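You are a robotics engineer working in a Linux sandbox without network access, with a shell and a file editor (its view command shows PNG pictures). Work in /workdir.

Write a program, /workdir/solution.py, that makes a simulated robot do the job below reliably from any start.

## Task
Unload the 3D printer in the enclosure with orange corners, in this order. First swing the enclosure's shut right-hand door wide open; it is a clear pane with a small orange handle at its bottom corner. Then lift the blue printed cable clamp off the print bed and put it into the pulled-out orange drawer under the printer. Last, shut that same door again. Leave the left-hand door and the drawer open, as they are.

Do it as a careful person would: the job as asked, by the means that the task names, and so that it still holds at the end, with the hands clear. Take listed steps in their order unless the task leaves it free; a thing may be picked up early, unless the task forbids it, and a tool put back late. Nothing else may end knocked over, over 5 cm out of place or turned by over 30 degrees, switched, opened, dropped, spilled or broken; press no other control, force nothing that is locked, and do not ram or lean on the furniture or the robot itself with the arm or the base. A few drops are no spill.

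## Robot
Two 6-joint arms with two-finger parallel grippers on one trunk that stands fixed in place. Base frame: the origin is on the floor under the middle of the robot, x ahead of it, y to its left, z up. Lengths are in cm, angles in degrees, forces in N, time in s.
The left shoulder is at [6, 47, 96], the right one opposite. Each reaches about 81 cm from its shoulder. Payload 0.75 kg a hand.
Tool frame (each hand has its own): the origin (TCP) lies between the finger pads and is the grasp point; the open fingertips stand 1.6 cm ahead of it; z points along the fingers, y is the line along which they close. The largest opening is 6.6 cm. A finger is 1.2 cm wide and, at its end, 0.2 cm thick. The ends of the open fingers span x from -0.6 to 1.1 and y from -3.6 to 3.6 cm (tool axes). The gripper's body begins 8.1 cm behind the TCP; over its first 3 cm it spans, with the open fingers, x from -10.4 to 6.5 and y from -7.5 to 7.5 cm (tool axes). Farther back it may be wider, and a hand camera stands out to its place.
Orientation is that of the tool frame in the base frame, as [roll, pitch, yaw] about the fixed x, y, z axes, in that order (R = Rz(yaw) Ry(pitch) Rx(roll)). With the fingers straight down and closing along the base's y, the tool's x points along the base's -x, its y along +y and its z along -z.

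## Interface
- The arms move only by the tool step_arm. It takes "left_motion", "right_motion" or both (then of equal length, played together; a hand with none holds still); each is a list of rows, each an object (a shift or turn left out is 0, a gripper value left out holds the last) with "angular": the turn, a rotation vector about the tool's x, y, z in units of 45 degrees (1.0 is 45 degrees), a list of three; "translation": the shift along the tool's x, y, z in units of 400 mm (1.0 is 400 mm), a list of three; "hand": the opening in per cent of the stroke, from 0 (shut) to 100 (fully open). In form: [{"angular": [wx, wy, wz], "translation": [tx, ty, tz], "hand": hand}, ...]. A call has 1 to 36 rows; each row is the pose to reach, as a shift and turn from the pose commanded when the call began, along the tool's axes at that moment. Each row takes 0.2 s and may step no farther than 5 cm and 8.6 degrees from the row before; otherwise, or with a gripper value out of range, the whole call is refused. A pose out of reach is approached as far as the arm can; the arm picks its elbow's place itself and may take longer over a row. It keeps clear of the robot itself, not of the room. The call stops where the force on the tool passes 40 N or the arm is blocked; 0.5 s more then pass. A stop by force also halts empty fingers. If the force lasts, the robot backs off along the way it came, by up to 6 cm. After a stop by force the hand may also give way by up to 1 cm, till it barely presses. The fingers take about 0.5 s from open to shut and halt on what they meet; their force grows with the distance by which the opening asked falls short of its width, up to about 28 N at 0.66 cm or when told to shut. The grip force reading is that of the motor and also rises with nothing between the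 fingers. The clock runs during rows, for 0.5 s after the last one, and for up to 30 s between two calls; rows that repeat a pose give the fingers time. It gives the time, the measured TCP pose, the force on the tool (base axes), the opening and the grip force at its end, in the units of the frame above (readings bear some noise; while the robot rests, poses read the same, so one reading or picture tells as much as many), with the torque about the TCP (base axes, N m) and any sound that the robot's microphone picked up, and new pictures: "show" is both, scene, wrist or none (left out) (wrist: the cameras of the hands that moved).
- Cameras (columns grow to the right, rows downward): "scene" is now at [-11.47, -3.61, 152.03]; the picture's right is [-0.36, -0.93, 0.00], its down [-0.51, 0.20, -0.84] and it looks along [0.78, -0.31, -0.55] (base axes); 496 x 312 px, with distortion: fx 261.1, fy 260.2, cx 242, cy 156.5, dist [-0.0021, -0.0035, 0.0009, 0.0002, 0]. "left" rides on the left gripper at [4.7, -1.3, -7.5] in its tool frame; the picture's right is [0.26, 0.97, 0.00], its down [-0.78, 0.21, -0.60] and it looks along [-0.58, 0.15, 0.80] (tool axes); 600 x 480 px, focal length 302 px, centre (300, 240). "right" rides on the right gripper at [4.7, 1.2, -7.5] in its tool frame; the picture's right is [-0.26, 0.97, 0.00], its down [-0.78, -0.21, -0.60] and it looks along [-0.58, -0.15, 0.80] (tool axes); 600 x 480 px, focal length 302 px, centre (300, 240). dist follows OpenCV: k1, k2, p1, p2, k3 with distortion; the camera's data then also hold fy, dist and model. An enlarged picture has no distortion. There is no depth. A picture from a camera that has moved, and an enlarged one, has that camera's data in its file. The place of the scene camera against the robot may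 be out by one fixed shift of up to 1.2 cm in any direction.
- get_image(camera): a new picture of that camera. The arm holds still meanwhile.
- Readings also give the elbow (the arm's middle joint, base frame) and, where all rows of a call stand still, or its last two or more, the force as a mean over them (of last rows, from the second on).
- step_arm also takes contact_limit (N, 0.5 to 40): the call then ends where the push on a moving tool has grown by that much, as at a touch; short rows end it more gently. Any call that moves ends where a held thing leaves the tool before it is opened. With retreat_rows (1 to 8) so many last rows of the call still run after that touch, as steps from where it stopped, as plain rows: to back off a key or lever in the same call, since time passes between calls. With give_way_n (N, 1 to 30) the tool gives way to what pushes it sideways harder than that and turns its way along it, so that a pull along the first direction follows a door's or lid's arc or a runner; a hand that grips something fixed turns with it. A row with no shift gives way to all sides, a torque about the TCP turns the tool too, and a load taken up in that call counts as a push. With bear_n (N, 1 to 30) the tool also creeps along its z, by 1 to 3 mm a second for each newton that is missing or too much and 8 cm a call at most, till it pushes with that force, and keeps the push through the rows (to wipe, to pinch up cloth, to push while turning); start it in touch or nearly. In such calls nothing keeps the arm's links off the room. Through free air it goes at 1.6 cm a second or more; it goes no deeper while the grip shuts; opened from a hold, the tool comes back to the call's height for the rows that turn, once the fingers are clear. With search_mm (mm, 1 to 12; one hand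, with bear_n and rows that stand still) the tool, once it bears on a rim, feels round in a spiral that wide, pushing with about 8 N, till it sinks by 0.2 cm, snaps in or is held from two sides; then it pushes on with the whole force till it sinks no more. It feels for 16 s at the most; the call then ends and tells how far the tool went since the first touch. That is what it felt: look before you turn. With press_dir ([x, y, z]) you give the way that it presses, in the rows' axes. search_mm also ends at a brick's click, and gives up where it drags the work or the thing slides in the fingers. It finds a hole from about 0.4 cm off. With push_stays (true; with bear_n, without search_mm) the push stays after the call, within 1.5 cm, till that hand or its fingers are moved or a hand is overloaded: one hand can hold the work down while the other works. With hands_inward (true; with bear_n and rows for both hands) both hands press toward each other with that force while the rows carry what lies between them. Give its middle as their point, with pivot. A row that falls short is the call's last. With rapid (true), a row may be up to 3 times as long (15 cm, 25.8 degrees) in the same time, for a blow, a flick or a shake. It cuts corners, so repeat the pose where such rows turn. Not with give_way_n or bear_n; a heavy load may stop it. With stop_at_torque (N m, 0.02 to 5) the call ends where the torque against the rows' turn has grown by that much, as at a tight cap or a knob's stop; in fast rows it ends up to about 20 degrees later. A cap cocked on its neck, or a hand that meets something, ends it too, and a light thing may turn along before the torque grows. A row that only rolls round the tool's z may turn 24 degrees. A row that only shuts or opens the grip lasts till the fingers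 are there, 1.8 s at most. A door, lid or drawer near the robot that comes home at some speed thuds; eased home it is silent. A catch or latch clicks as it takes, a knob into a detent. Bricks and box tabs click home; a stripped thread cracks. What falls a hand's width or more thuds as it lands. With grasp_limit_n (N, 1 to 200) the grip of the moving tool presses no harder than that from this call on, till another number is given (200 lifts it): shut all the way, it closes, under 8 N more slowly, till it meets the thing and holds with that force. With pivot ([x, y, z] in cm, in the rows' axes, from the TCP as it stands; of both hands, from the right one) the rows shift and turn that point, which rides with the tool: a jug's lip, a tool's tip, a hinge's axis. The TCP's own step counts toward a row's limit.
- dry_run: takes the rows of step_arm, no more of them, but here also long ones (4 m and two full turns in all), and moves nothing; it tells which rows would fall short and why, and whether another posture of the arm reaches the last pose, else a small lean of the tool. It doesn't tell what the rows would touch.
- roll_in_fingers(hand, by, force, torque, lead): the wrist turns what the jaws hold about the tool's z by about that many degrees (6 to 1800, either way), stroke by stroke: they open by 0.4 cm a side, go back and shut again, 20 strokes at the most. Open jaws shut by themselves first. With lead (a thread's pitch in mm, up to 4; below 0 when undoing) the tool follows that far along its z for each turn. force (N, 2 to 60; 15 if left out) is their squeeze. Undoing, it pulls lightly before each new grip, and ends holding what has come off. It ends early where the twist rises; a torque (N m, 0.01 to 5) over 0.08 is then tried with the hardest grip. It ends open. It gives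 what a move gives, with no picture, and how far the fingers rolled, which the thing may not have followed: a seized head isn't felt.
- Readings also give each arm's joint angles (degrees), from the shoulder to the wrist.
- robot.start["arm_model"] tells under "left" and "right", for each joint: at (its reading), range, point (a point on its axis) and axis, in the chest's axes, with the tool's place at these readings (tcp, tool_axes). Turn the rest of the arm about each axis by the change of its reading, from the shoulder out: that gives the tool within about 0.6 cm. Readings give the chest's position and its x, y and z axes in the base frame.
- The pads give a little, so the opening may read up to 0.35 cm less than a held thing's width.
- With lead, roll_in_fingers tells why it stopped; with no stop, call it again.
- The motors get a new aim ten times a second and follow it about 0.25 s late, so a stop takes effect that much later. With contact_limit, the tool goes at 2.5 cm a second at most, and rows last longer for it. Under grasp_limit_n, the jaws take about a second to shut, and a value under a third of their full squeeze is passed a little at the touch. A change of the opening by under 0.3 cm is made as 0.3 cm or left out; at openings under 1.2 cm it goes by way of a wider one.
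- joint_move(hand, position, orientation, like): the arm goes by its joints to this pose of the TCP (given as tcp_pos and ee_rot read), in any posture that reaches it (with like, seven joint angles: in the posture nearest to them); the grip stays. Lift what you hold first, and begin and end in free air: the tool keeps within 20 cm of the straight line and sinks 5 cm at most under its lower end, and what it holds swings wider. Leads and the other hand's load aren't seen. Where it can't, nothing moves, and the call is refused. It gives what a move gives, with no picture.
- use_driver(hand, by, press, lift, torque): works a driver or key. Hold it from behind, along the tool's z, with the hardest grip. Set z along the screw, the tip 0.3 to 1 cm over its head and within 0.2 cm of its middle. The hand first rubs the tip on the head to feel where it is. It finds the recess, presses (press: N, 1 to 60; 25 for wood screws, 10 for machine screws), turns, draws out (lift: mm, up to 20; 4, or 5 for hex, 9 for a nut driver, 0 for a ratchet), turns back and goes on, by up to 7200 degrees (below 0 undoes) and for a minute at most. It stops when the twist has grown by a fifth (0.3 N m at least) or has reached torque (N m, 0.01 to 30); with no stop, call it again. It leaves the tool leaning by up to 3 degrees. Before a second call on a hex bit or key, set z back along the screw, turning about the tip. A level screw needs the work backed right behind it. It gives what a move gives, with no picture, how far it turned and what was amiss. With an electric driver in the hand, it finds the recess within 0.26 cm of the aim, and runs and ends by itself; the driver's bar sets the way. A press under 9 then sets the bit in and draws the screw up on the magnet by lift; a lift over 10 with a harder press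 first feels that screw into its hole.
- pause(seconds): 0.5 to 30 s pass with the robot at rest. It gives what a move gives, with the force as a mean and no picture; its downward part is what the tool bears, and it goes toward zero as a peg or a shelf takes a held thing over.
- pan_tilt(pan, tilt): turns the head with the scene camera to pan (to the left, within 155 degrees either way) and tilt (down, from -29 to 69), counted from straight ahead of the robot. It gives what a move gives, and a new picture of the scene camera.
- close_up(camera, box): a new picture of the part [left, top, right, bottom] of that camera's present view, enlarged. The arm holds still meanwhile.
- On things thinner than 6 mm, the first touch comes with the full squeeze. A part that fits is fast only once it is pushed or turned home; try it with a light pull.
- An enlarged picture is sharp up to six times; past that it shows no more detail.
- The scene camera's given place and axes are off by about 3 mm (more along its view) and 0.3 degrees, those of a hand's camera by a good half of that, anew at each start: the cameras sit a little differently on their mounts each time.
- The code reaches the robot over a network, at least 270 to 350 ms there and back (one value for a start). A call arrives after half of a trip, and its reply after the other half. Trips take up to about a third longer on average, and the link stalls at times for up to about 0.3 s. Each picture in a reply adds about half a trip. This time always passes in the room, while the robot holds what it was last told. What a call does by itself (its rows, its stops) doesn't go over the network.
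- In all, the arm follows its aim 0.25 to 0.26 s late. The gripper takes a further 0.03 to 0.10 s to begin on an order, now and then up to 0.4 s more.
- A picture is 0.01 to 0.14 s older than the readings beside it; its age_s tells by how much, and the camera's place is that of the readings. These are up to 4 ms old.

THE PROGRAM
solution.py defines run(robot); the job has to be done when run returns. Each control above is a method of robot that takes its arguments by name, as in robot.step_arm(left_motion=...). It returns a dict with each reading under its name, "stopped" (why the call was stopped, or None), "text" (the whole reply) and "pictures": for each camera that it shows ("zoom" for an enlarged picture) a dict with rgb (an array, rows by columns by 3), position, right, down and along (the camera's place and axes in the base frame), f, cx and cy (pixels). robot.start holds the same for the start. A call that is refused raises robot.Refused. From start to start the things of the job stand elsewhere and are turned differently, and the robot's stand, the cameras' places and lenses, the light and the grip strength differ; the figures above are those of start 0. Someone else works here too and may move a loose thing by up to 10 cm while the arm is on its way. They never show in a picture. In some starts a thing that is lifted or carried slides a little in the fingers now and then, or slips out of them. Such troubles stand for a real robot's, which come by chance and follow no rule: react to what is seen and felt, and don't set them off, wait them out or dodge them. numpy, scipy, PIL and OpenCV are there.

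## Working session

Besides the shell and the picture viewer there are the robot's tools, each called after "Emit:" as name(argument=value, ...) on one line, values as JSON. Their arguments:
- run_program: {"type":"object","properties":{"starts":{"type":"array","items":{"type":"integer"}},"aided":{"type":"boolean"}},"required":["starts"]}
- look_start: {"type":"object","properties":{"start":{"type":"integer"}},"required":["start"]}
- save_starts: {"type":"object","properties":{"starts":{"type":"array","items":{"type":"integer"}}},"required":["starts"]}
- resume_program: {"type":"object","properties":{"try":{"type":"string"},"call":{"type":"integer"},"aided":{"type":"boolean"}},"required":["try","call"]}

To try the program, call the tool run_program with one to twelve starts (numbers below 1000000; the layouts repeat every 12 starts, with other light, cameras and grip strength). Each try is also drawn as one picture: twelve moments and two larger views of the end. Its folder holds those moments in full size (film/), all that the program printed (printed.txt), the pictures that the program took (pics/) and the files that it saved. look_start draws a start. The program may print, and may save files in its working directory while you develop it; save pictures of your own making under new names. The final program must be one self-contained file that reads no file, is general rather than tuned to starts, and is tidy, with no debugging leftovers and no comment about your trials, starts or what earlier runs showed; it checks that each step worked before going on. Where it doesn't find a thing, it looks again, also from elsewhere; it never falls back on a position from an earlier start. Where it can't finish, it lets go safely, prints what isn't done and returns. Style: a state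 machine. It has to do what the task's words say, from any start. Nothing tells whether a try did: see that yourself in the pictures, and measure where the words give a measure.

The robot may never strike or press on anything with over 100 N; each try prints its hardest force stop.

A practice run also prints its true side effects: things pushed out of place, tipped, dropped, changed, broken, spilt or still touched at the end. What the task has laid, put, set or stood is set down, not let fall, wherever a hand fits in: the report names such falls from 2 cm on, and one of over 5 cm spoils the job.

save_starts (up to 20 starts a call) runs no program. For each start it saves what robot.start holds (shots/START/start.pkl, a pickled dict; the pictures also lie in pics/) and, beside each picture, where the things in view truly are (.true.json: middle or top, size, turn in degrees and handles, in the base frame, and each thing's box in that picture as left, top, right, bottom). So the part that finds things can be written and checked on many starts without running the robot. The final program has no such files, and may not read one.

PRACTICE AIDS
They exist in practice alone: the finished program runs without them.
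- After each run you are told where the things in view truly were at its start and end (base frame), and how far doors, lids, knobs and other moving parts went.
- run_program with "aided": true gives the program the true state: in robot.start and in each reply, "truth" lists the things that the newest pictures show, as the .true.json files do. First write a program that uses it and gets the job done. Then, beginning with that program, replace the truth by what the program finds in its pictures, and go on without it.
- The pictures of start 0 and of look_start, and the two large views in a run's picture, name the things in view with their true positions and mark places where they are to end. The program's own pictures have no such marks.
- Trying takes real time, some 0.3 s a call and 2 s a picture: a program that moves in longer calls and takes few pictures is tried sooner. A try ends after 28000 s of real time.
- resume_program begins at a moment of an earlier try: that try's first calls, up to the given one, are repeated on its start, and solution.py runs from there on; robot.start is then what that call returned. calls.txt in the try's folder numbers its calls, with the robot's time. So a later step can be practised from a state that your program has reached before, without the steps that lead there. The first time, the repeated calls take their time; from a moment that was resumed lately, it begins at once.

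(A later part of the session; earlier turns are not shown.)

```bash
cd /workdir/dev; wc -l p?.py dbg.py; cat p6.py
```

```text
  290 p1.py
  415 p2.py
  316 p3.py
  301 p4.py
  126 p5.py
  315 p6.py
   82 dbg.py
 1845 total


# -------------------------------------------------------------------------------------- the job

HANDOVER, WIDE_OPEN = 60.0, 128.0                       # angles of the door
HANDLE_WIDTHS, CLAMP_WIDTHS = (0.35, 2.2), (1.2, 4.4)   # what the gripper reads when it holds them
SQUARE_WIDTHS = (1.2, 2.55)                             # wider, it has the clamp by the corners
MOST_SKEW = 32                                          # more, and a squeeze may shoot it out
TURNING_OPENING = 3.1                                   # turns the clamp without a squeeze


class State(enum.Enum):
    SURVEY = enum.auto()
    CHOOSE_STEP = enum.auto()
    PULL_DOOR = enum.auto()
    WIDEN_DOOR = enum.auto()
    FIND_CLAMP = enum.auto()
    PICK_CLAMP = enum.auto()
    RAKE_CLAMP = enum.auto()
    LIFT_CLAMP = enum.auto()
    STOW_CLAMP = enum.auto()
    SWING_BACK = enum.auto()
    PRESS_HOME = enum.auto()
    RECOVER = enum.auto()
    GIVE_UP = enum.auto()
    DONE = enum.auto()


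class Job:
    """The state machine. Each state is a method that does its step and gives the next state."""

    MOST_VISITS = {State.SURVEY: 3, State.PULL_DOOR: 5, State.WIDEN_DOOR: 4, State.FIND_CLAMP: 14,
                   State.PICK_CLAMP: 12, State.RAKE_CLAMP: 4, State.STOW_CLAMP: 6,
                   State.SWING_BACK: 4, State.PRESS_HOME: 5, State.RECOVER: 14}
    MOST_FAILED_SEARCHES = 3

    def __init__(self, robot):
        self.robot, self.station, self.room = robot, None, None
        self.visits, self.setbacks = collections.Counter(), collections.Counter()
        self.opened = self.stowed = self.holding = False
        self.clamp = self.grasp = self.placement = None

    def step(self, state):
        self.visits[state] += 1
        if self.visits[state] > self.MOST_VISITS.get(state, np.inf):
            return State.GIVE_UP
        for arm in self.station.arms if self.station else []:
            arm.doubt = 0.15 * max(self.setbacks[state] - 1, 0)
        try:
            return getattr(self, state.name.lower())()
        except (Setback, self.robot.Refused) as trouble:
            self.setbacks[state] += 1
            print(f"Setback in {state.name}: {trouble}")
            return State.RECOVER if self.station else State.SURVEY

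    def survey(self):
        self.station = Station(self.robot)
        self.room = self.station.room
        return State.CHOOSE_STEP

    def choose_step(self):
        door = self.room.door
        if self.stowed:
            if door > 0:
                return State.SWING_BACK if door > HANDOVER + 15 else State.PRESS_HOME
            self.station.rest()
            print("Done: the clamp is in the drawer and the door is shut.")
            return State.DONE
        if door < (WIDE_OPEN - 8 if self.visits[State.WIDEN_DOOR] < 2 else 100):
            return State.PULL_DOOR if door < HANDOVER - 15 else State.WIDEN_DOOR
        self.opened = True
        return State.FIND_CLAMP

    # The door

    def approach_door(self, hold, end, opening):
        """Plan a swing, and bring the hand to where it stands off the door."""
        swing = best_swing(self.station.arms, hold, self.room.door, end)
        arm = self.station.employ(swing.arm)
        arm.grip(opening)
        arm.go(arm.reach(*swing.pose(self.room.door, 1.0)))
        return arm, swing

    def swing_door(self, swing, end, pace):
        arm, start = swing.arm, self.room.door
        arc = arm.reach(*swing.pose(np.linspace(start, end, int(abs(end - start) / 3) + 2)[1:]))
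        try:
            arm.follow([arm.q, *arc], pace, touching=True)
        finally:
            self.room.door = swing.hold.angle(*arm.pose(arm.q))

    def leave_door(self, swing):
        swing.arm.grip(swing.hold.opening)
        swing.arm.glide(*swing.pose(self.room.door, 1.0), pace=1.5, within=0.8)

    def pull_door(self):
        """Pinch the handle, draw the door out of its catch and swing it half open."""
        station, room = self.station, self.room
        arm, swing = self.approach_door(PINCH, HANDOVER, 4.0)
        for away, opening in ((0.4, 4.0), (0.0, 2.6)):
            view = station.sight()
            if room.door > 0:
                room.door = refine_door(view, room.door, station.scenery())
            elif not station.sighted:
                raise Setback("the hand's camera does not make out the handle")
            arm.grip(opening)
            arm.glide(*swing.pose(room.door, away), touching=away == 0)
        arm.grip(0)
        if not arm.holds(HANDLE_WIDTHS):
            raise Setback("the fingers have missed the handle")
        if room.door < 3:
            self.undo_catch(arm)
        self.swing_door(swing, HANDOVER, 1.2)
        if not arm.holds(HANDLE_WIDTHS):
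            raise Setback("the handle has slipped out of the fingers")
        self.leave_door(swing)
        station.measure_door()
        return State.CHOOSE_STEP

    def undo_catch(self, arm):
        """Pull harder and harder until the door gives."""
        start = PINCH.angle(*arm.pose(arm.q))
        for force in np.arange(6, 36, 2.5):
            arm.bear(arm.q, -force)
            gained = PINCH.angle(*arm.pose(arm.q)) - start
            if gained > 2.6:
                self.room.door += gained
                return
        raise Setback("the door's catch does not give")

    def lead_door(self, end):
        """Take the pane's free edge loosely between the fingers and walk it round."""
        arm, swing = self.approach_door(CAGE, end, FULL_OPENING)
        arm.glide(*swing.pose(self.room.door), pace=1.5, within=0.8)
        arm.grip(2.8)
        self.swing_door(swing, end, 2.0)
        self.leave_door(swing)

    def widen_door(self):
        self.lead_door(WIDE_OPEN)
        self.station.rest()
        self.station.measure_door()
        return State.CHOOSE_STEP

    def swing_back(self):
        self.lead_door(HANDOVER - 5)
        self.station.measure_door()
        return State.CHOOSE_STEP

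    def press_home(self):
        """Push the door to with the fingertips, then press harder and harder until it clicks."""
        arm, swing = self.approach_door(PUSH, 0.0, 0.0)
        arm.glide(*swing.pose(self.room.door, 0.3), pace=1.5, within=0.8)
        if self.room.door > 10:
            self.swing_door(swing, 8.0, 2.0)
        clicks, home = arm.clicks, arm.reach(*swing.pose(0.0))
        self.swing_door(swing, 1.0, 0.5)
        for force in range(4, 35, 3):
            if arm.clicks > clicks:
                break
            arm.bear(home, force)
        self.room.door = 0.0
        self.leave_door(swing)
        self.station.rest()
        self.station.measure_door()
        return State.CHOOSE_STEP

    # The clamp

    def find_clamp(self):
        if self.setbacks[State.FIND_CLAMP] >= self.MOST_FAILED_SEARCHES:
            return State.GIVE_UP
        self.room.clamp_balls = NO_BALLS
        self.station.rest()
        self.clamp = self.station.find_clamp()
        self.stowed = self.clamp[2] < DRAWER_FLOOR_Z + 2
        if self.stowed:
            return State.CHOOSE_STEP
        self.room.clamp_balls = clamp_balls(self.clamp)
        self.station.measure_drawer()
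        return State.PICK_CLAMP

    def spot_clamp(self):
        """Correct the clamp's pose by the camera of the hand that is close to it."""
        view = self.station.sight()
        seen = refine_clamp(view, self.clamp, (0.6, 0.6, 0.6, 0.1, 0.1, 3), search=True)
        if clamp_overlap(view, seen) < 0.33 or np.linalg.norm((seen - self.clamp)[:3]) > 1.8:
            raise Setback("the clamp is no longer where it was")
        self.clamp = seen

    def pick_clamp(self):
        """Take hold of the clamp. One that lies askew is only turned, to be taken afresh."""
        grasp = best_plan(Grasp(arm, self.clamp) for arm in self.station.arms)
        if not np.isfinite(grasp.score):
            return State.RAKE_CLAMP
        self.grasp, self.placement = grasp, Placement(grasp)
        arm = self.station.employ(grasp.arm)
        arm.grip(grasp.opening)
        arm.go(arm.reach(*grasp.pose(self.clamp, 1.0)))
        for away in (0.45, 0.0):
            self.spot_clamp()
            arm.glide(*grasp.pose(self.clamp, away), within=0.5, touching=away == 0)
        tcp, rot = grasp.pose(self.clamp)
        short = (arm.pose(arm.q)[0] - tcp)[2]
        if short > 0.35:
            arm.glide(tcp - short * UP, rot, touching=True)
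        arm.grip(TURNING_OPENING if self.choosy() and abs(grasp.skew) > MOST_SKEW else 0)
        if arm.width <= CLAMP_WIDTHS[0]:
            raise Setback("the fingers have missed the clamp")
        if not arm.holds(SQUARE_WIDTHS if self.choosy() else CLAMP_WIDTHS):
            return self.leave_clamp()
        self.holding, arm.load, self.room.clamp_balls = True, grasp.load(), NO_BALLS
        return State.LIFT_CLAMP

    def choosy(self):
        """Whether there are tries enough left to turn down a poor grip."""
        return self.visits[State.PICK_CLAMP] < 8

    def leave_clamp(self):
        self.let_go(self.grasp.opening)
        self.station.arm.glide(*self.grasp.pose(self.clamp, 1.0), within=0.8)
        return State.FIND_CLAMP

    def lift_clamp(self):
        """Lift the clamp off the bed. If it slides in the fingers, set it down again."""
        arm = self.station.arm
        seated = arm.look()
        arm.glide(*self.grasp.lifted(self.clamp), within=0.8)
        self.check_grip()
        if not self.choosy() or clamp_stays(seated, arm.look()):
            return State.STOW_CLAMP
        print("The clamp has slid in the fingers; it is set down to be taken afresh.")
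        arm.glide(*self.grasp.pose(self.clamp), touching=True)
        return self.leave_clamp()

    def rake_clamp(self):
        """Draw a clamp that lies too far in for any grasp closer, along the bed."""
        rake = best_plan(Rake(arm, self.clamp) for arm in self.station.arms)
        if not np.isfinite(rake.score):
            raise Setback("neither hand can get at the clamp")
        arm = self.station.employ(rake.arm)
        arm.grip(0)
        arm.go(arm.reach(*rake.pose(self.clamp, 0, 2.5)))
        self.spot_clamp()
        arm.glide(*rake.pose(self.clamp, 0, 1.2))
        for drawn in (0, 1):
            arm.glide(*rake.pose(self.clamp, drawn, -2.0), pace=0.7, touching=True)
        arm.glide(*rake.pose(self.clamp, 1, 3.0), within=0.8)
        return State.FIND_CLAMP

    def check_grip(self):
        if not self.station.arm.holds(CLAMP_WIDTHS):
            raise Setback("the clamp has slipped out of the fingers")

    def stow_clamp(self):
        """Carry the clamp over the drawer, lower it on to the floor and let go."""
        arm, placement = self.station.arm, self.placement
        self.check_grip()
        arm.go(arm.reach(*placement.pose(1, 6.5)))
        self.check_grip()
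        self.station.sight()
        arm.glide(*placement.pose(1, 6.5), within=0.5)
        arm.glide(*placement.pose(1, 1.0), touching=True)
        self.check_grip()
        arc = [arm.reach(*placement.pose(tilted)) for tilted in np.linspace(1, 0, 5)]
        arm.follow([arm.q, *arc], 0.6, touching=True)
        self.let_go(arm.width + 0.8)
        arm.glide(*placement.pose(0, 6.5), within=0.8)
        return State.FIND_CLAMP

    def let_go(self, opening):
        self.station.arm.grip(opening)
        self.holding, self.station.arm.load = False, NO_BALLS

    # Trouble

    def back_off(self):
        """Open the fingers a little and draw them back out of whatever they are at."""
        arm = self.station.arm
        self.let_go(min(max(arm.opening, arm.width + 1.5), FULL_OPENING))
        if arm.clearance(arm.q[None], arm.opening)[0] < 1.5:
            tcp, rot = arm.pose(arm.q)
            arm.glide(tcp - 4 * rot[:, 2] + UP, rot, touching=True)

    def recover(self):
        if self.holding and self.station.arm.holds(CLAMP_WIDTHS):
            return State.STOW_CLAMP
        self.back_off()
        self.station.measure_door()
        if self.station.rest():
            self.station.measure_door()
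        return State.CHOOSE_STEP

    def give_up(self):
        """Set down what is held, take the hand clear and say what is left undone."""
        if self.station:
            for action in (self.put_back, self.back_off, self.station.rest):
                with contextlib.suppress(Setback, self.robot.Refused):
                    action()
        steps = (("opening the door wide", self.opened), ("stowing the clamp", self.stowed),
                 ("shutting the door", False))
        print("Not done:", ", ".join(step for step, done in steps if not done))
        return State.DONE

    def put_back(self):
        if self.holding:
            arm = self.station.arm
            arm.go(arm.reach(*self.grasp.lifted(self.clamp)))
            arm.glide(*self.grasp.pose(self.clamp), touching=True)


def run(robot):
    job, state = Job(robot), State.SURVEY
    while state is not State.DONE:
        state = job.step(state)
```

```bash
cd /workdir/dev; cat p3.py
```

```text
# ------------------------------------------------------------------------------------ planning

class Setback(Exception):
    """A step has not worked."""


def travel(a, b):
    """Roughly how far the hand moves between two postures."""
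    return np.linalg.norm((b - a) * JOINT_LEVERS, axis=-1)


def densify(path, step=1.0):
    """The same joint path, with a posture at least every so many cm of travel."""
    pieces = [np.linspace(a, b, int(travel(a, b) / step) + 2)[1:] for a, b in zip(path, path[1:])]
    return np.concatenate([[path[0]], *pieces])


class Router:
    """Finds a joint path through free air by growing a random tree from each end."""

    def __init__(self, arm, start, goal, opening, margin):
        self.arm, self.opening, self.margin = arm, opening, margin
        self.ends = np.array([start, goal])
        self.end_gaps = arm.clearance(self.ends, opening)
        self.random = arm.random

    def free_part(self, a, b):
        """The postures from a toward b up to the first tight one, and whether b is reached."""
        q = densify([a, b], 1.5)
        near_ends = self.end_gaps - 0.2 + 0.12 * travel(q[:, None], self.ends)
        free = self.arm.clearance(q, self.opening) >= np.minimum(self.margin, near_ends.min(1))
        return (q, True) if free.all() else (q[:free.argmin()], False)

    def grow(self, tree, target):
        nearest = travel(np.array([branch[-1] for branch in tree]), target).argmin()
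        part, whole = self.free_part(tree[nearest][-1], target)
        for posture in [*part[5:-1:5], *part[-1:]] if whole or len(part) > 1 else []:
            tree.append([*tree[nearest], posture])
        return whole

    def target(self, tree, count):
        """A posture to grow toward: by turns anywhere round the ends, and close to the tree."""
        if count % 4 < 2:
            spread = vec(30, 40, 40, 40, 40, 40) * min(0.3 + count / 100, 1.5)
            return self.random.uniform(np.maximum(self.ends.min(0) - spread, self.arm.low),
                                       np.minimum(self.ends.max(0) + spread, self.arm.high))
        branch = tree[self.random.integers(len(tree))]
        return np.clip(self.random.normal(branch[-1], vec(20, 8, 12, 25, 15, 25)),
                       self.arm.low, self.arm.high)

    def search(self, rounds):
        if self.free_part(*self.ends)[1]:
            return list(self.ends)
        trees = [[[end]] for end in self.ends]
        for count in range(rounds):
            grown, other = trees[count % 2], trees[1 - count % 2]
            self.grow(grown, self.target(grown, count))
            if self.grow(other, grown[-1][-1]):
                return self.shorten(trees[0][-1] + trees[1][-1][-2::-1])
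        return None

    def shorten(self, path):
        for _ in range(60):
            steps = np.sort(self.random.uniform(0, len(path) - 1, 2))
            i, j = steps.astype(int)
            a, b = (path[k] + (path[k + 1] - path[k]) * (s - k) for k, s in zip((i, j), steps))
            if i < j and self.free_part(a, b)[1]:
                path = [*path[:i + 1], a, b, *path[j + 1:]]
        return path


def route(arm, start, goal, opening):
    """A joint path between two postures that keeps as well clear of things as it can."""
    for margin, rounds in ((3.2, 400), (2.2, 800), (1.4, 1600)):
        path = Router(arm, start, goal, opening, margin).search(rounds)
        if path is not None:
            return path
    raise Setback("there is no free way for the arm")


def smoothness(q):
    """A penalty for paths (along the first axis) on which a joint has to whirl."""
    jump = np.abs(np.diff(q, axis=0)).max((0, -1))
    return np.nan_to_num(np.maximum(jump - 15, 0) / 10, nan=np.inf)


class Hold:
    """A way of working the door.

    Its settings are the hand's slant to the door, its dip, its roll and its height.
    """

    def __init__(self, point, facing, contact, opening, retreat, slants, dips, rolls, heights):
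        self.point, self.facing, self.contact = point, facing, contact
        self.opening, self.retreat = opening, retreat
        first, last, *rest = grid(slants, slants, dips, rolls, heights)
        self.choices = np.array([[first, *rest], [last, *rest]]).transpose(2, 0, 1)

    def pose(self, angle, setting, away=0.0):
        """The tool's pose with the door at this angle; away is 1 where it stands off."""
        slant, dip, roll, height = np.moveaxis(setting, -1, 0)
        rot, door = aim(angle + self.facing + slant, dip, roll), turn(2, angle)
        point = self.point + np.multiply.outer(height, vec(0, 0, 1))
        point = point + np.multiply.outer(away, self.retreat)
        return apply(door, point) - apply(rot, self.contact), rot

    def angle(self, tcp, rot):
        """The door's angle when the tool works it from this pose."""
        x, y, _ = tcp + rot @ self.contact
        return np.degrees(np.arctan2(-x, y) - np.arctan2(-self.point[0], self.point[1]))


PINCH = Hold(vec(-2.15, 20.9, 0), 0, vec(0.25, 0, 0.7), 3.2, vec(-4.5, 0, 1.0),
             range(-30, 31, 10), (14, 18, 22), (-90, 90), (0.74,))
CAGE = Hold(vec(0, 20.4, 0), -90, vec(0, 0, 0), FULL_OPENING, vec(0, 6.0, 0),
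            range(-45, 46, 9), (5, 15, 27, 40), (0, 180), (6, 10, 15))
PUSH = Hold(vec(-0.1, 19.0, 0), 0, vec(0.25, 0, FINGERTIP), 0.0, vec(-4.0, 0, 0),
            range(-45, 46, 15), (15, 27, 40), (-90, 0, 90), (4, 8))


class Swing:
    """The best settings of a hold for turning the door from one angle to another."""

    def __init__(self, arm, hold, start, end):
        self.arm, self.hold, self.start, self.end = arm, hold, start, end
        count = int(abs(end - start) / 10) + 2
        share = np.r_[0, np.linspace(0, 1, count), 1][:, None]
        away = np.r_[1, np.zeros(count), 1][:, None]
        angles = start + (end - start) * share
        first, last = hold.choices.transpose(1, 0, 2)
        q = arm.solve(*hold.pose(angles, first + (last - first) * share[..., None], away))
        scores = arm.waver(-smoothness(q) - 0.008 * (np.abs(first[:, 0]) + np.abs(last[:, 0])))
        if hold is PINCH:
            scores -= 0.02 * np.abs(last - first)[:, 0]
        usable = np.isfinite(scores)
        gaps = arm.clearance(q[:, usable], hold.opening, angles, working=True).min(0)
        bend = q[:, usable, 4].min(0)
        scores[usable] += np.minimum(gaps, 2.5) + np.minimum(bend - 30, 0) / 20
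        self.score, self.settings = scores.max(), hold.choices[scores.argmax()]

    def pose(self, angle, away=0.0):
        share = np.clip((angle - self.start) / (self.end - self.start), 0, 1)
        first, last = self.settings
        return self.hold.pose(angle, first + np.multiply.outer(share, last - first), away)


def best_plan(plans):
    return max(plans, key=lambda plan: plan.score)


def best_swing(arms, hold, start, end):
    swing = best_plan(Swing(arm, hold, start, end) for arm in arms)
    if swing.score < -1.5:
        raise Setback("no arm can follow the door")
    return swing


CLAMP_BALLS = np.array([(x, 0, 0.9, 1.3) for x in (-2.3, -0.8, 0.8, 2.3)])
CLAMP_HALF_LENGTH = 3.47
GRASP_POINT = vec(-2.2, 0, 0)   # the clamp is taken by the ribbed end that is nearer to the hand
RELEASE_OPENING = 3.6
UP = vec(0, 0, 1)


def clamp_balls(pose):
    """Balls round the clamp at each of these poses."""
    centres = pose[..., None, :3] + CLAMP_BALLS[:, :3] @ turn(2, -pose[..., 3])
    return np.concatenate([centres, 0 * centres[..., :1] + CLAMP_BALLS[:, 3:]], -1)


def clamp_hold(pose, skew, dip):
    """The tool's pose with its fingertips beside the clamp's end, down at what it stands on."""
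    rot = aim(pose[..., 3] + skew, dip)
    tcp = pose[..., :3] + apply(turn(2, pose[..., 3]), GRASP_POINT) - apply(rot, vec(0.3, 0, 0.8))
    tcp -= 0.7 * np.sin(np.radians(skew))[..., None] * rot[..., 1]
    tcp[..., 2] = pose[..., 2] - FINGERTIP * rot[..., 2, 2] + 1.1 * np.abs(rot[..., 2, 0])
    return tcp, rot


def stretch_penalty(q):
    return np.nan_to_num(np.maximum(40 - q[..., 2], 0) / 25 + np.maximum(30 - q[..., 4], 0) / 20)


class Grasp:
    """An arm's best way to take the clamp. Askew, the closing fingers turn it into line."""

    def __init__(self, arm, clamp):
        flip, skew, dip = grid((0, 180), range(-48, 49, 4), range(20, 81, 2))
        tcp, rot = clamp_hold(clamp + np.outer(flip, vec(0, 0, 0, 1)), skew, dip)
        self.back = np.clip((clamp[0] - 8) / 3, 0, 1)   # the lift stays over the bed
        q = arm.solve(np.array([tcp, self.above(tcp, rot), self.above(tcp, rot, self.back)]), rot)
        gaps = arm.clearance(q, 5.5, working=True).min(0)
        scores = arm.waver(np.minimum(gaps, 1.8) - np.abs(skew) / 35 - np.abs(dip - 56) / 40
                           - stretch_penalty(q[0]))
        scores[gaps < 0.3] = -np.inf
        best = scores.argmax()
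        self.arm, self.score = arm, scores[best]
        self.flip, self.skew, self.dip = flip[best], skew[best], dip[best]
        self.opening = min(5.0 + abs(self.skew) / 15, FULL_OPENING)

    @staticmethod
    def above(tcp, rot, back=1.0):
        return tcp - 2.5 * rot[..., 2] * vec(back, back, 1) + 3.0 * UP

    def pose(self, clamp, away=0.0):
        """The tool's pose with the clamp at this pose; away is 1 where it stands off."""
        tcp, rot = clamp_hold(clamp + vec(0, 0, 0, self.flip), self.skew, self.dip)
        return tcp + away * (self.above(tcp, rot) - tcp), rot

    def lifted(self, clamp):
        tcp, rot = self.pose(clamp)
        return self.above(tcp, rot, self.back), rot

    def load(self):
        """Balls round the clamp once it is held, in the tool's frame."""
        tcp, rot = clamp_hold(np.zeros(4), 0.0, self.dip)
        return np.c_[(CLAMP_BALLS[:, :3] - tcp) @ rot, CLAMP_BALLS[:, 3]]


class Rake:
    """An arm's best way to draw the clamp along the bed, with shut fingertips on one of its ends.

    The clamp trails the fingers, so it comes closer and turns to point at the arm.
    """

    def __init__(self, arm, clamp):
        end, heading, dip, roll = grid((-2.4, 2.4), range(-70, 71, 5), range(10, 51, 2),
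                                       (-30, -15, 0, 15, 30))
        self.arm, self.end, self.rot = arm, end, aim(heading, dip, roll)
        homeward = (arm.room.from_base(arm.shoulder) - clamp[:3]) * vec(1, 1, 0)
        goal = clamp[:3] + 8.5 * homeward / np.linalg.norm(homeward)
        self.goal = np.clip(goal, (7, 10, BED_Z), (26, 29, BED_Z))
        way = [self.pose(clamp, 0, 2.5), self.pose(clamp, 0), self.pose(clamp, 1)]
        q = np.array([arm.solve(*pose) for pose in way])
        gaps = arm.clearance(q, 0.0, working=True).min(0)
        scores = arm.waver(np.minimum(gaps, 1.8) + (dip - abs(roll)) / 60 - stretch_penalty(q[0]))
        scores[gaps < 0.3] = -np.inf
        best = scores.argmax()
        self.score, self.end, self.rot = scores[best], end[best], self.rot[best]

    def pose(self, clamp, drawn, lift=0.0):
        """The tool's pose at this share of the stroke."""
        start = clamp[:3] + np.multiply.outer(self.end, turn(2, clamp[3])[:, 0])
        tip = start + np.multiply.outer(drawn, self.goal - start) + (1.4 + lift) * UP
        return tip - apply(self.rot, vec(1.1, 0, FINGERTIP)), self.rot


class Placement:
    """The best free spot in the drawer for the clamp, once it is held by this grasp.

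    Where the hand has to be steeper there, the clamp's free end lands first and it tips level.
    """

    def __init__(self, grasp):
        arm, room, held_dip = grasp.arm, grasp.arm.room, grasp.dip
        x, y, yaw = grid(np.arange(room.drawer_front + 2, -1.5, 0.75),
                         np.arange(DRAWER_Y[0] + 2, DRAWER_Y[1] - 1.9, 0.75), range(-120, 121, 8))
        spots = np.c_[x, y, 0 * x + DRAWER_FLOOR_Z, yaw]
        centres = clamp_balls(spots)[..., :3]
        tall = room.drawer_contents[room.drawer_contents[:, 3] > 0.6]
        gap = np.minimum(box_distance(centres, room.drawer_walls()), ball_distance(centres, tall))
        gap = np.minimum(gap, 0.5 - centres[..., 0]).min(1) - 1.3
        unevenness = 0.3 * np.clip(room.drawer_front + 4 - centres[..., 0].min(1), 0, 1)
        for ball in room.drawer_contents:
            overlap = np.clip(2.0 - ball_distance(centres, ball[None]).min(1), 0, 1)
            unevenness = np.maximum(unevenness, overlap * (ball[2] + ball[3] - DRAWER_FLOOR_Z))
        merit = 1.5 * np.minimum(gap, 1.2) - unevenness
        if gap.max() <= 0.3:
            raise Setback("there is no free spot in the drawer")
        spot, dip = grid(np.flatnonzero(gap > 0.3), range(28, 81, 4))
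        spots, merit = spots[spot.astype(int)], merit[spot.astype(int)]
        self.spot, self.dip, self.tilt = spots, dip, np.maximum(dip - held_dip, 0)
        way = [self.pose(0), self.pose(0, 3), self.pose(0, 6.5), self.pose(1), self.pose(1, 6.5)]
        q = np.array([arm.solve(*pose) for pose in way])
        scores = arm.waver(merit - np.abs(dip - held_dip) / 30 - stretch_penalty(q).max(0))
        scores[np.isnan(q).any((0, 2))] = -np.inf
        gaps = np.full(len(scores), np.inf)
        for postures in q:
            alive = np.isfinite(scores) & (gaps > 0.3)
            gaps[alive] = np.minimum(
                gaps[alive], arm.clearance(postures[alive], RELEASE_OPENING, working=True))
        scores = np.where(gaps > 0.3, scores + 1.5 * np.minimum(gaps, 1.5), -np.inf)
        if not np.isfinite(scores).any():
            raise Setback("the hand cannot get to a free spot in the drawer")
        best = scores.argmax()
        self.spot, self.dip, self.tilt = spots[best], dip[best], self.tilt[best]

    def pose(self, tilted, lift=0.0):
        """The tool's pose with the clamp at this share of its tilt, about its free end."""
        tcp, rot = clamp_hold(self.spot, 0 * self.dip, self.dip)
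        lever = GRASP_POINT + vec(-CLAMP_HALF_LENGTH, 0, 0.9)
        swing = turn(1, tilted * self.tilt) @ lever - lever
        return tcp + apply(turn(2, self.spot[..., 3]), swing) + (lift + 0.25) * UP, rot


def viewpoints(arm, target, height):
    """Postures in front of the enclosure that show a point to the hand's camera, the best first."""
    x, y, heading, dip = grid((-14, -11, -8), range(8, 36, 4), range(-60, 61, 10), (30, 45, 60, 75))
    tcp, rot = np.c_[x, y, 0 * x + height], aim(heading, dip)
    q = arm.solve(tcp, rot)
    line = apply(rot.transpose(0, 2, 1), target - tcp) - CAMERA_BALL[:3] * vec(1, 0, 1)
    astray = np.degrees(np.arccos(line @ vec(-0.34, 0, 0.94) / np.linalg.norm(line, axis=1)))
    gaps = arm.clearance(q, FULL_OPENING)
    scores = np.minimum(gaps, 3.5) - astray / 20 - np.abs(heading) / 60 - np.abs(q[:, 3]) / 90
    return [q[k] for k in np.argsort(-np.nan_to_num(scores, nan=-np.inf))[:24:8] if gaps[k] > 1.5]


def folded_posture(arm):
    """A posture that is out of the way of the door, of the other arm and of the head's view."""
    waist, shoulder, roll = grid(range(-60, 61, 10), (-55, -45, -35), (-90, -45, 0, 45, 90))
    q = np.c_[waist, shoulder, 70 - shoulder, 0 * roll, 0 * roll + 100, roll]
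    gaps = np.min([arm.clearance(q, FULL_OPENING, door) for door in range(0, 131, 10)], axis=0)
    return q[(np.minimum(gaps, 3.5) - 0.01 * np.abs(waist) - 0.002 * np.abs(roll)
              - 0.005 * np.abs(shoulder + 45)).argmax()]
```

```bash
cd /workdir/dev; cat p4.py p5.py
```

```text
# -------------------------------------------------------------------------------------- moving

STIFFNESS = vec(1.7, 2.4, 3.0, 0.85, 0.85, 0.85)    # N m for a degree that a joint is held back
FRICTION_LEADS = np.array([(-0.15, -0.5, -0.65, -0.3, -0.3, -0.3),     # going down
                           (0.15, 0.5, 0.3, 0.3, 0.3, 0.3)])           # going up


class Stopped(Setback):
    """A move was ended by the robot."""


class Arm(ArmModel):
    """A real arm: it allows for its joints' friction and for the error of their readings."""

    def __init__(self, robot, hand, room):
        model = robot.start["arm_model"][hand]
        super().__init__(room, np.add(robot.start["chest position"], model["point"][1]),
                         np.delete(model["range"], 2, axis=0))
        self.robot, self.hand = robot, hand
        self.mount = np.zeros(6)        # shift and turn of the hand's camera on its mount
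        self.sightings = []
        self.rising = np.ones(6, int)   # which way each joint last turned
        self.sag = 1.7                  # the shoulder's extra lead for lifting the stretched arm
        self.trim = np.zeros(3)         # what the commands need on top of the joints' leads
        self.opening = FULL_OPENING
        self.clicks = 0                 # how many have been heard during its moves
        self.note(robot.start)
        self.command = forward(self.reading)

    def note(self, reply):
        self.reply = reply
        self.clicks += "click" in reply["text"]
        self.width = reply[f"{self.hand}_grip_width"]
        rot = Rotation.from_euler("xyz", reply[f"{self.hand}_ee_rot"], degrees=True).as_matrix()
        self.reading = inverse(np.array(reply[f"{self.hand}_tcp_pos"]) - self.shoulder, rot)

    @property
    def q(self):
        return self.reading + self.offsets

    @staticmethod
    def stretch(q):
        elbow, wrist, _ = links(q)
        return max((elbow + 1.2 * wrist) @ turn(2, q[0])[:, 0] / 80, 0)

    def lead(self, q, push):
        """How far the joints' commands have to be ahead: for their friction, or for a push."""
        leads = FRICTION_LEADS.copy()
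        leads[0, 1] -= self.sag * self.stretch(q)
        if push is None:
            return leads[self.rising, range(6)]
        levers = (self.pose(q + 0.01 * np.eye(6))[0] - self.pose(q)[0]) / np.radians(0.01) / 100
        return leads.mean(0) + levers @ push / STIFFNESS

    def send(self, poses):
        """Play commanded poses as rows."""
        rows = [self.command]
        for tcp, rot in poses:
            start, axes = rows[-1]
            twist = rotvec(axes.T @ rot)
            parts = int(max(np.linalg.norm(tcp - start) / 4.5, np.linalg.norm(twist) / 7.5)) + 1
            rows += [(start + share * (tcp - start), axes @ from_rotvec(share * twist))
                     for share in np.linspace(0, 1, parts + 1)[1:]]
        rows = rows[1:]
        while rows:
            origin, axes = self.command
            part = list(itertools.takewhile(
                lambda row: np.linalg.norm(rotvec(axes.T @ row[1])) < 150, rows[:36]))
            motion = [{"translation": ((tcp - origin) @ axes / 40).tolist(),
                       "angular": (rotvec(axes.T @ rot) / 45).tolist(),
                       "hand": 100 * self.opening / FULL_OPENING} for tcp, rot in part]
            self.note(self.robot.step_arm(**{f"{self.hand}_motion": motion}))
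            if self.reply["stopped"]:
                self.halt(self.reply["stopped"])
            if "out of reach" in self.reply["text"]:
                self.shyness += 0.4
                self.halt("has come to the end of its reach")
            self.command, rows = part[-1], rows[len(part):]

    def halt(self, reason):
        """Begin afresh from where the arm has come to a stand."""
        self.command = forward(self.reading + self.lead(self.q, np.zeros(3)))
        self.trim = np.zeros(3)
        raise Stopped(f"the {self.hand} arm {reason}")

    def drive(self, path, pace, touching=False, push=None):
        """Go along a joint path, by pace cm a row (a number or a function of the postures)."""
        paces = np.broadcast_to(pace(path) if callable(pace) else pace, len(path))
        times = np.r_[0, np.cumsum(travel(path[:-1], path[1:]) / paces[1:] + 1e-9)]
        rows = np.linspace(0, times[-1], int(times[-1]) + 2)[1:]
        poses, extreme, was_rising = [], path[0], self.rising[1]
        for q in np.array([np.interp(rows, times, joint) for joint in path.T]).T:
            back = (extreme - q) * (2 * self.rising - 1)
            reverses = back > 0.12 / JOINT_LEVERS
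            extreme = np.where(reverses | (back < 0), q, extreme)
            self.rising = self.rising ^ reverses
            tcp, rot = forward(extreme - self.offsets + self.lead(q, push))
            poses.append((tcp + self.trim, rot))
        self.send(poses + poses[-1:])
        if self.miss(path[-1]) > 4 and push is None:
            self.halt("has not got where it was sent")
        if not touching:
            self.learn(extreme, self.rising[1] != was_rising and travel(path[0], path[-1]) < 12)

    def learn(self, goal, shoulder_reversed):
        """Let the commands make up for what the arm has just missed its goal by."""
        miss = forward(goal - self.offsets)[0] - forward(self.reading)[0]
        if shoulder_reversed and self.stretch(goal) > 0.3:
            lever = np.cross(turn(2, goal[0])[:, 1], forward(goal)[0]) * np.radians(1)
            short = miss @ lever / (lever @ lever)
            change = short * (2 * self.rising[1] - 1) / self.stretch(goal)
            self.sag = np.clip(self.sag + 0.7 * change, 0.5, 3.0)
            miss = miss if self.rising[1] else miss - 0.7 * short * lever
        self.trim = np.clip(self.trim + miss, -1.8, 1.8)

    def follow(self, path, pace, touching=False, push=None):
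        """Drive along a path, and go on after the stops that mean nothing.

        A stretched arm's friction alone can pass for a push, and a pane that has brushed both
        open fingers for a thing that was held. A move into touch may be stopped at its very end.
        """
        path = densify(path, 0.25)
        while True:
            try:
                self.drive(path, pace, touching, push)
                return
            except Stopped as stop:
                done = travel(self.q, path).argmin()
                if "left the tool" in str(stop):
                    harmless = self.opening > 0
                else:
                    harmless = "force" in str(stop) and push is None and self.q[2] < 60
                if touching and self.miss(path[-1]) < 0.6:
                    return
                if not harmless or done < 2:
                    raise
                path = np.array([self.q, *path[min(done + 1, len(path) - 1):]])

    def miss(self, goal):
        (p0, p1), (r0, r1) = forward([self.q, goal])
        return np.linalg.norm(p1 - p0) + 0.05 * np.linalg.norm(rotvec(r0.T @ r1))

    def reach(self, tcp, rot):
        """Joint angles for tool poses, which may fall a trifle short of those too far off."""
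        wrist = tcp - HAND * rot[..., 2] - self.room.from_base(self.shoulder)
        span = np.linalg.norm(wrist, axis=-1, keepdims=True)
        q = self.solve(tcp - wrist / span * np.clip(span - LONGEST_SPAN, 0, 0.8), rot)
        if np.isnan(q).any():
            raise Setback(f"a pose is out of the {self.hand} arm's reach")
        return q

    def go(self, goal):
        """Go to a posture through free air, slowly where it is tight."""
        def pace(q):
            return np.clip(1.5 * self.clearance(q, self.opening), 1.5, 5.0)
        self.follow(route(self, self.q, goal, self.opening), pace)

    def glide(self, tcp, rot, pace=1.0, within=0.25, touching=False):
        """Take the tool straight to a pose nearby; in free air, make up for what it misses by."""
        start, axes = self.pose(self.q)
        share = np.linspace(0, 1, 6)[1:, None]
        path = self.reach(start + share * (tcp - start),
                          axes @ from_rotvec(share * rotvec(axes.T @ rot)))
        self.follow([self.q, *path], pace, touching)
        for _ in range(3):
            if not touching and self.miss(path[-1]) > within:
                self.follow([self.q, path[-1]], 0.7)

    def bear(self, posture, force):
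        """Push along the enclosure's x, with the force turned a little toward the arm's own line.

        Straight across that line, the friction of shoulder and elbow would lock the arm.
        """
        heading = np.clip(0.55 * (self.q[0] - self.room.site[3]), -28, 28)
        with contextlib.suppress(Stopped):
            self.follow([self.q, posture], 0.5, True, force * turn(2, heading)[:, 0])

    def grip(self, opening):
        if opening != self.opening:
            self.opening = opening
            self.send([self.command] * 3)

    def holds(self, widths):
        return self.opening == 0 and widths[0] < self.width < widths[1]

    def body(self):
        centres, radii = self.balls(self.q[None], FULL_OPENING)
        return np.c_[centres[0], radii]

    def look(self):
        self.picture = self.robot.get_image(camera=self.hand)["pictures"][self.hand]
        return self.view()

    def view(self):
        """The picture that the hand has just taken, placed where its camera is believed to be."""
        tcp, rot = forward(self.reading)
        view = View(self.picture).moved(rot.T, -rot.T @ (tcp + self.shoulder))
        self.camera = view.eye, view.axes
        view.eye, view.axes = self.mounted(self.mount)
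        view.covers = [finger.moved(np.eye(3), vec(0, side * self.width / 2, 0))
                       for finger, side in zip(FINGERS, (-1, 1))]
        return view.moved(*self.pose(self.q)[::-1])

    def mounted(self, mount):
        eye, axes = self.camera
        return eye + axes @ mount[:3], axes @ from_rotvec(mount[3:])


class Calibration:
    """Joint offsets, camera mounts and the enclosure's site, from what the hands have seen."""

    SITE_SPREAD = vec(0.8, 0.8, 0.5, 0.7)
    ARM_SPREAD = vec(0.5, 0.5, 0.5, 2.5, 2.5, 2.5, 0.17, 0.17, 0.3, 0.2, 0.2, 0.2)
    POSE_NOISE = vec(0.12, 0.12, 0.12, 0.25, 0.25, 0.25)

    def __init__(self, room, arms):
        self.room, self.arms, self.first_site = room, arms, room.site.copy()
        self.values = np.zeros(4 + 12 * len(arms))
        self.spread = np.r_[self.SITE_SPREAD, np.tile(self.ARM_SPREAD, len(arms))]

    def add(self, arm, view, fit):
        """Take in a fit of the landmarks to a hand's picture, unless it belies all the others."""
        cost = np.sum(self.misses(self.values) ** 2) / 2
        seen = view.moved(*fit.inverse())
        noise = np.linalg.inv(fit.information) + np.diag(self.POSE_NOISE ** 2)
        arm.sightings.append((arm.reading, seen.eye, seen.axes, fit.pivot,
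                              np.linalg.inv(np.linalg.cholesky(noise))))
        result = least_squares(self.misses, self.values, x_scale=self.spread)
        credible = result.cost < cost + 25
        if credible:
            self.values = result.x
        else:
            arm.sightings.pop()
        self.misses(self.values)
        return credible

    def misses(self, values):
        self.room.site = self.first_site + values[:4]
        misses = [values / self.spread]
        for arm, own in zip(self.arms, values[4:].reshape(-1, 12)):
            arm.offsets, arm.mount = own[:6], own[6:]
            if arm.sightings:
                readings, eyes, axes, pivots, weights = map(np.array, zip(*arm.sightings))
                tcp, rot = arm.pose(readings + arm.offsets)
                eye, view_axes = arm.mounted(arm.mount)
                error = rot @ view_axes @ axes.transpose(0, 2, 1)
                shift = tcp + rot @ eye + apply(error, pivots - eyes) - pivots
                miss = apply(weights, np.c_[shift, rotvec(error)])
                miss[-1] *= 2
                misses.append(miss.ravel())
        return np.concatenate(misses)


class Head:
    """The scene camera, with its own idea of where the enclosure stands."""

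    def __init__(self, robot):
        self.robot = robot
        self.picture = robot.start["pictures"]["scene"]
        self.rot, self.shift = np.eye(3), np.zeros(3)

    def turn_to(self, pan, tilt):
        self.picture = self.robot.pan_tilt(pan=float(pan), tilt=float(tilt))["pictures"]["scene"]

    def face(self, point):
        x, y, z = (point - self.shift) @ self.rot - self.picture["position"]
        self.turn_to(np.degrees(np.arctan2(y, x)), np.degrees(np.arctan2(-z, np.hypot(x, y))))

    def whole_view(self):
        return View(self.picture).moved(self.rot, self.shift)

    def close_view(self, points):
        view = self.whole_view()
        pixels = np.clip(view.project(points), 0, view.size - 1)
        box = [*np.floor(pixels.min(0)), *np.ceil(pixels.max(0))]
        reply = self.robot.close_up(camera="scene", box=[int(edge) for edge in box])
        return View(reply["pictures"]["zoom"]).moved(self.rot, self.shift)

    def find_enclosure(self, pan):
        """Whether the enclosure shows with the head at this pan (None: as it stands)."""
        if pan is not None:
            self.turn_to(pan, 35)
        site = search_enclosure(View(self.picture))
        self.rot = turn(2, -site[3])
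        self.shift = -self.rot @ site[:3]
        return self.align(self.whole_view(), 30)

    def align(self, view, least_support):
        fit = Fit(view, LANDMARKS, vec(0, 20, 0), (1.5, 1.5, 1, 0.3, 0.3, 3), search=False)
        if fit.support < least_support or fit.share < 0.45:
            return False
        rot, shift = fit.inverse()
        self.rot, self.shift = rot @ self.rot, rot @ self.shift + shift
        return True

    def site(self):
        middle = vec(0, 20, 0)
        yaw = -rotvec(self.rot)[2]
        return vec(*((middle - self.shift) @ self.rot - turn(2, yaw) @ middle), yaw)


# ---------------------------------------------------------------------------------- the station

SHUT_WITHIN = 1.2   # a door that shows no larger angle is shut
DOOR_SWEEP = apply(turn(2, np.arange(0, 131, 10)), vec(0, 23, 1))
LEFT_DOOR_SWEEP, LEFT_DOOR_ANGLES = corners(-22, 0, 36, 58, 0, 2), np.arange(60, 131, 0.7)
DRAWER_REGION = corners(-17, 3, 3, 22, -10, -5)
CLAMP_REGION = np.r_[corners(1, 30, 0, 44, 0, 8), DRAWER_REGION]


class Station:
    """The robot at the enclosure: it measures the room and has one arm at work at a time."""

    def __init__(self, robot):
        self.head = Head(robot)
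        if not any(self.head.find_enclosure(pan) for pan in (None, 0, -35, 35)):
            raise Setback("the enclosure is not in sight")
        self.room = Room(self.head.site())
        self.arms = [Arm(robot, hand, self.room) for hand in ("left", "right")]
        self.arm = self.arms[0]     # the one at work
        self.sighted = False        # whether its last picture showed the landmarks
        self.head.face(vec(-8, 16, 4))
        self.glance_at_left_door()
        self.homes = {}
        for arm, other in (self.arms, self.arms[::-1]):
            arm.other_arm = other.body()
            self.arm, self.homes[arm] = arm, folded_posture(arm)
            self.rest()
            other.other_arm = arm.body()
        if not self.head.align(self.head.close_view(corners(-3, 3, -4, 48, -10, 6)), 100):
            raise Setback("the enclosure's front is hidden")
        self.room.site = self.head.site()
        self.calibration = Calibration(self.room, self.arms)
        self.measure_left_door()
        self.measure_drawer()
        self.measure_door()

    def rest(self):
        """Fold the working arm up; tells whether it had to move."""
        home = self.homes[self.arm]
        away = travel(self.arm.q, home) > 6
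        if away:
            self.arm.go(home)
        return away

    def employ(self, arm):
        """Set an arm to work. At first its hand is shown the printer, to calibrate it."""
        if arm is not self.arm:
            self.rest()
        self.arm = arm
        for posture in [] if arm.sightings else viewpoints(arm, vec(3, 18, 2.5), 10):
            arm.go(posture)
            self.sight()
            if arm.sightings:
                break
        if not arm.sightings:
            raise Setback(f"the {arm.hand} hand's camera does not make out the enclosure")
        return arm

    def scenery(self):
        return LANDMARKS + drawer_at(self.room.drawer_front)

    def sight(self):
        """Look with the working hand, and correct its calibration by the landmarks that it sees."""
        arm, door = self.arm, door_at(self.room.door)
        fixed, loose = (self.scenery(), door) if self.room.door else (self.scenery() + door, [])
        view, tcp = arm.look(), arm.pose(arm.q)[0]
        fit = Fit(view, fixed, tcp, np.repeat((0.6, 1.5), 3), loose, search=False)
        if fit.share < (0.45 if arm.sightings else 0.8):
            fit = max(fit, Fit(view, fixed, tcp, np.repeat((1.2, 4.0), 3), loose),
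                      key=lambda choice: choice.support)
        self.sighted = (fit.support >= 40 and fit.share >= 0.5
                        and self.calibration.add(arm, view, fit))
        return arm.view()

    def views(self, region):
        """Ever more thorough looks at a region: by the head, with the arm folded up, by hand."""
        yield self.head.close_view(region)
        self.rest()
        yield self.head.close_view(region)
        for arm in self.arms:
            for height in (18, 6):
                for posture in viewpoints(arm, region.mean(0), height)[:1]:
                    self.employ(arm).go(posture)
                    yield self.sight()

    def find_setting(self, name, region, model, settings, scenery):
        for view in self.views(region):
            setting = best_setting(view, model, settings, scenery)
            if setting is not None:
                return setting, view
        raise Setback(f"{name} is not to be seen")

    def glance_at_left_door(self):
        """A first look, for folding the arms up; till then, one of them may hide the door."""
        view = self.head.close_view(LEFT_DOOR_SWEEP)
        angle = best_setting(view, left_door_at, LEFT_DOOR_ANGLES, LANDMARKS)
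        if angle is not None:
            self.room.left_door = angle

    def measure_left_door(self):
        self.room.left_door, _ = self.find_setting(
            "the left door", LEFT_DOOR_SWEEP, left_door_at, LEFT_DOOR_ANGLES, LANDMARKS)

    def measure_drawer(self):
        self.room.drawer_front, view = self.find_setting(
            "the pulled-out drawer", DRAWER_REGION, drawer_at, np.arange(-17, -6, 0.15), LANDMARKS)
        self.room.drawer_contents = drawer_contents(view, self.room.drawer_front)

    def measure_door(self):
        angle, view = self.find_setting(
            "the door", DOOR_SWEEP, door_at, np.arange(-2, 133, 0.7), self.scenery())
        angle = refine_door(view, angle, self.scenery())
        self.room.door = angle if angle > SHUT_WITHIN else 0.0

    def find_clamp(self):
        """The clamp's pose, wherever it lies."""
        for view in self.views(CLAMP_REGION):
            for foot in clamp_sightings(view, self.room):
                if not view.covers:
                    view = self.head.close_view(foot + corners(-5, 5, -5, 5, 0, 2))
                pose = clamp_pose(view, foot)
                if clamp_overlap(view, pose) > 0.4:
                    return pose
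        raise Setback("the clamp is not to be seen")
```

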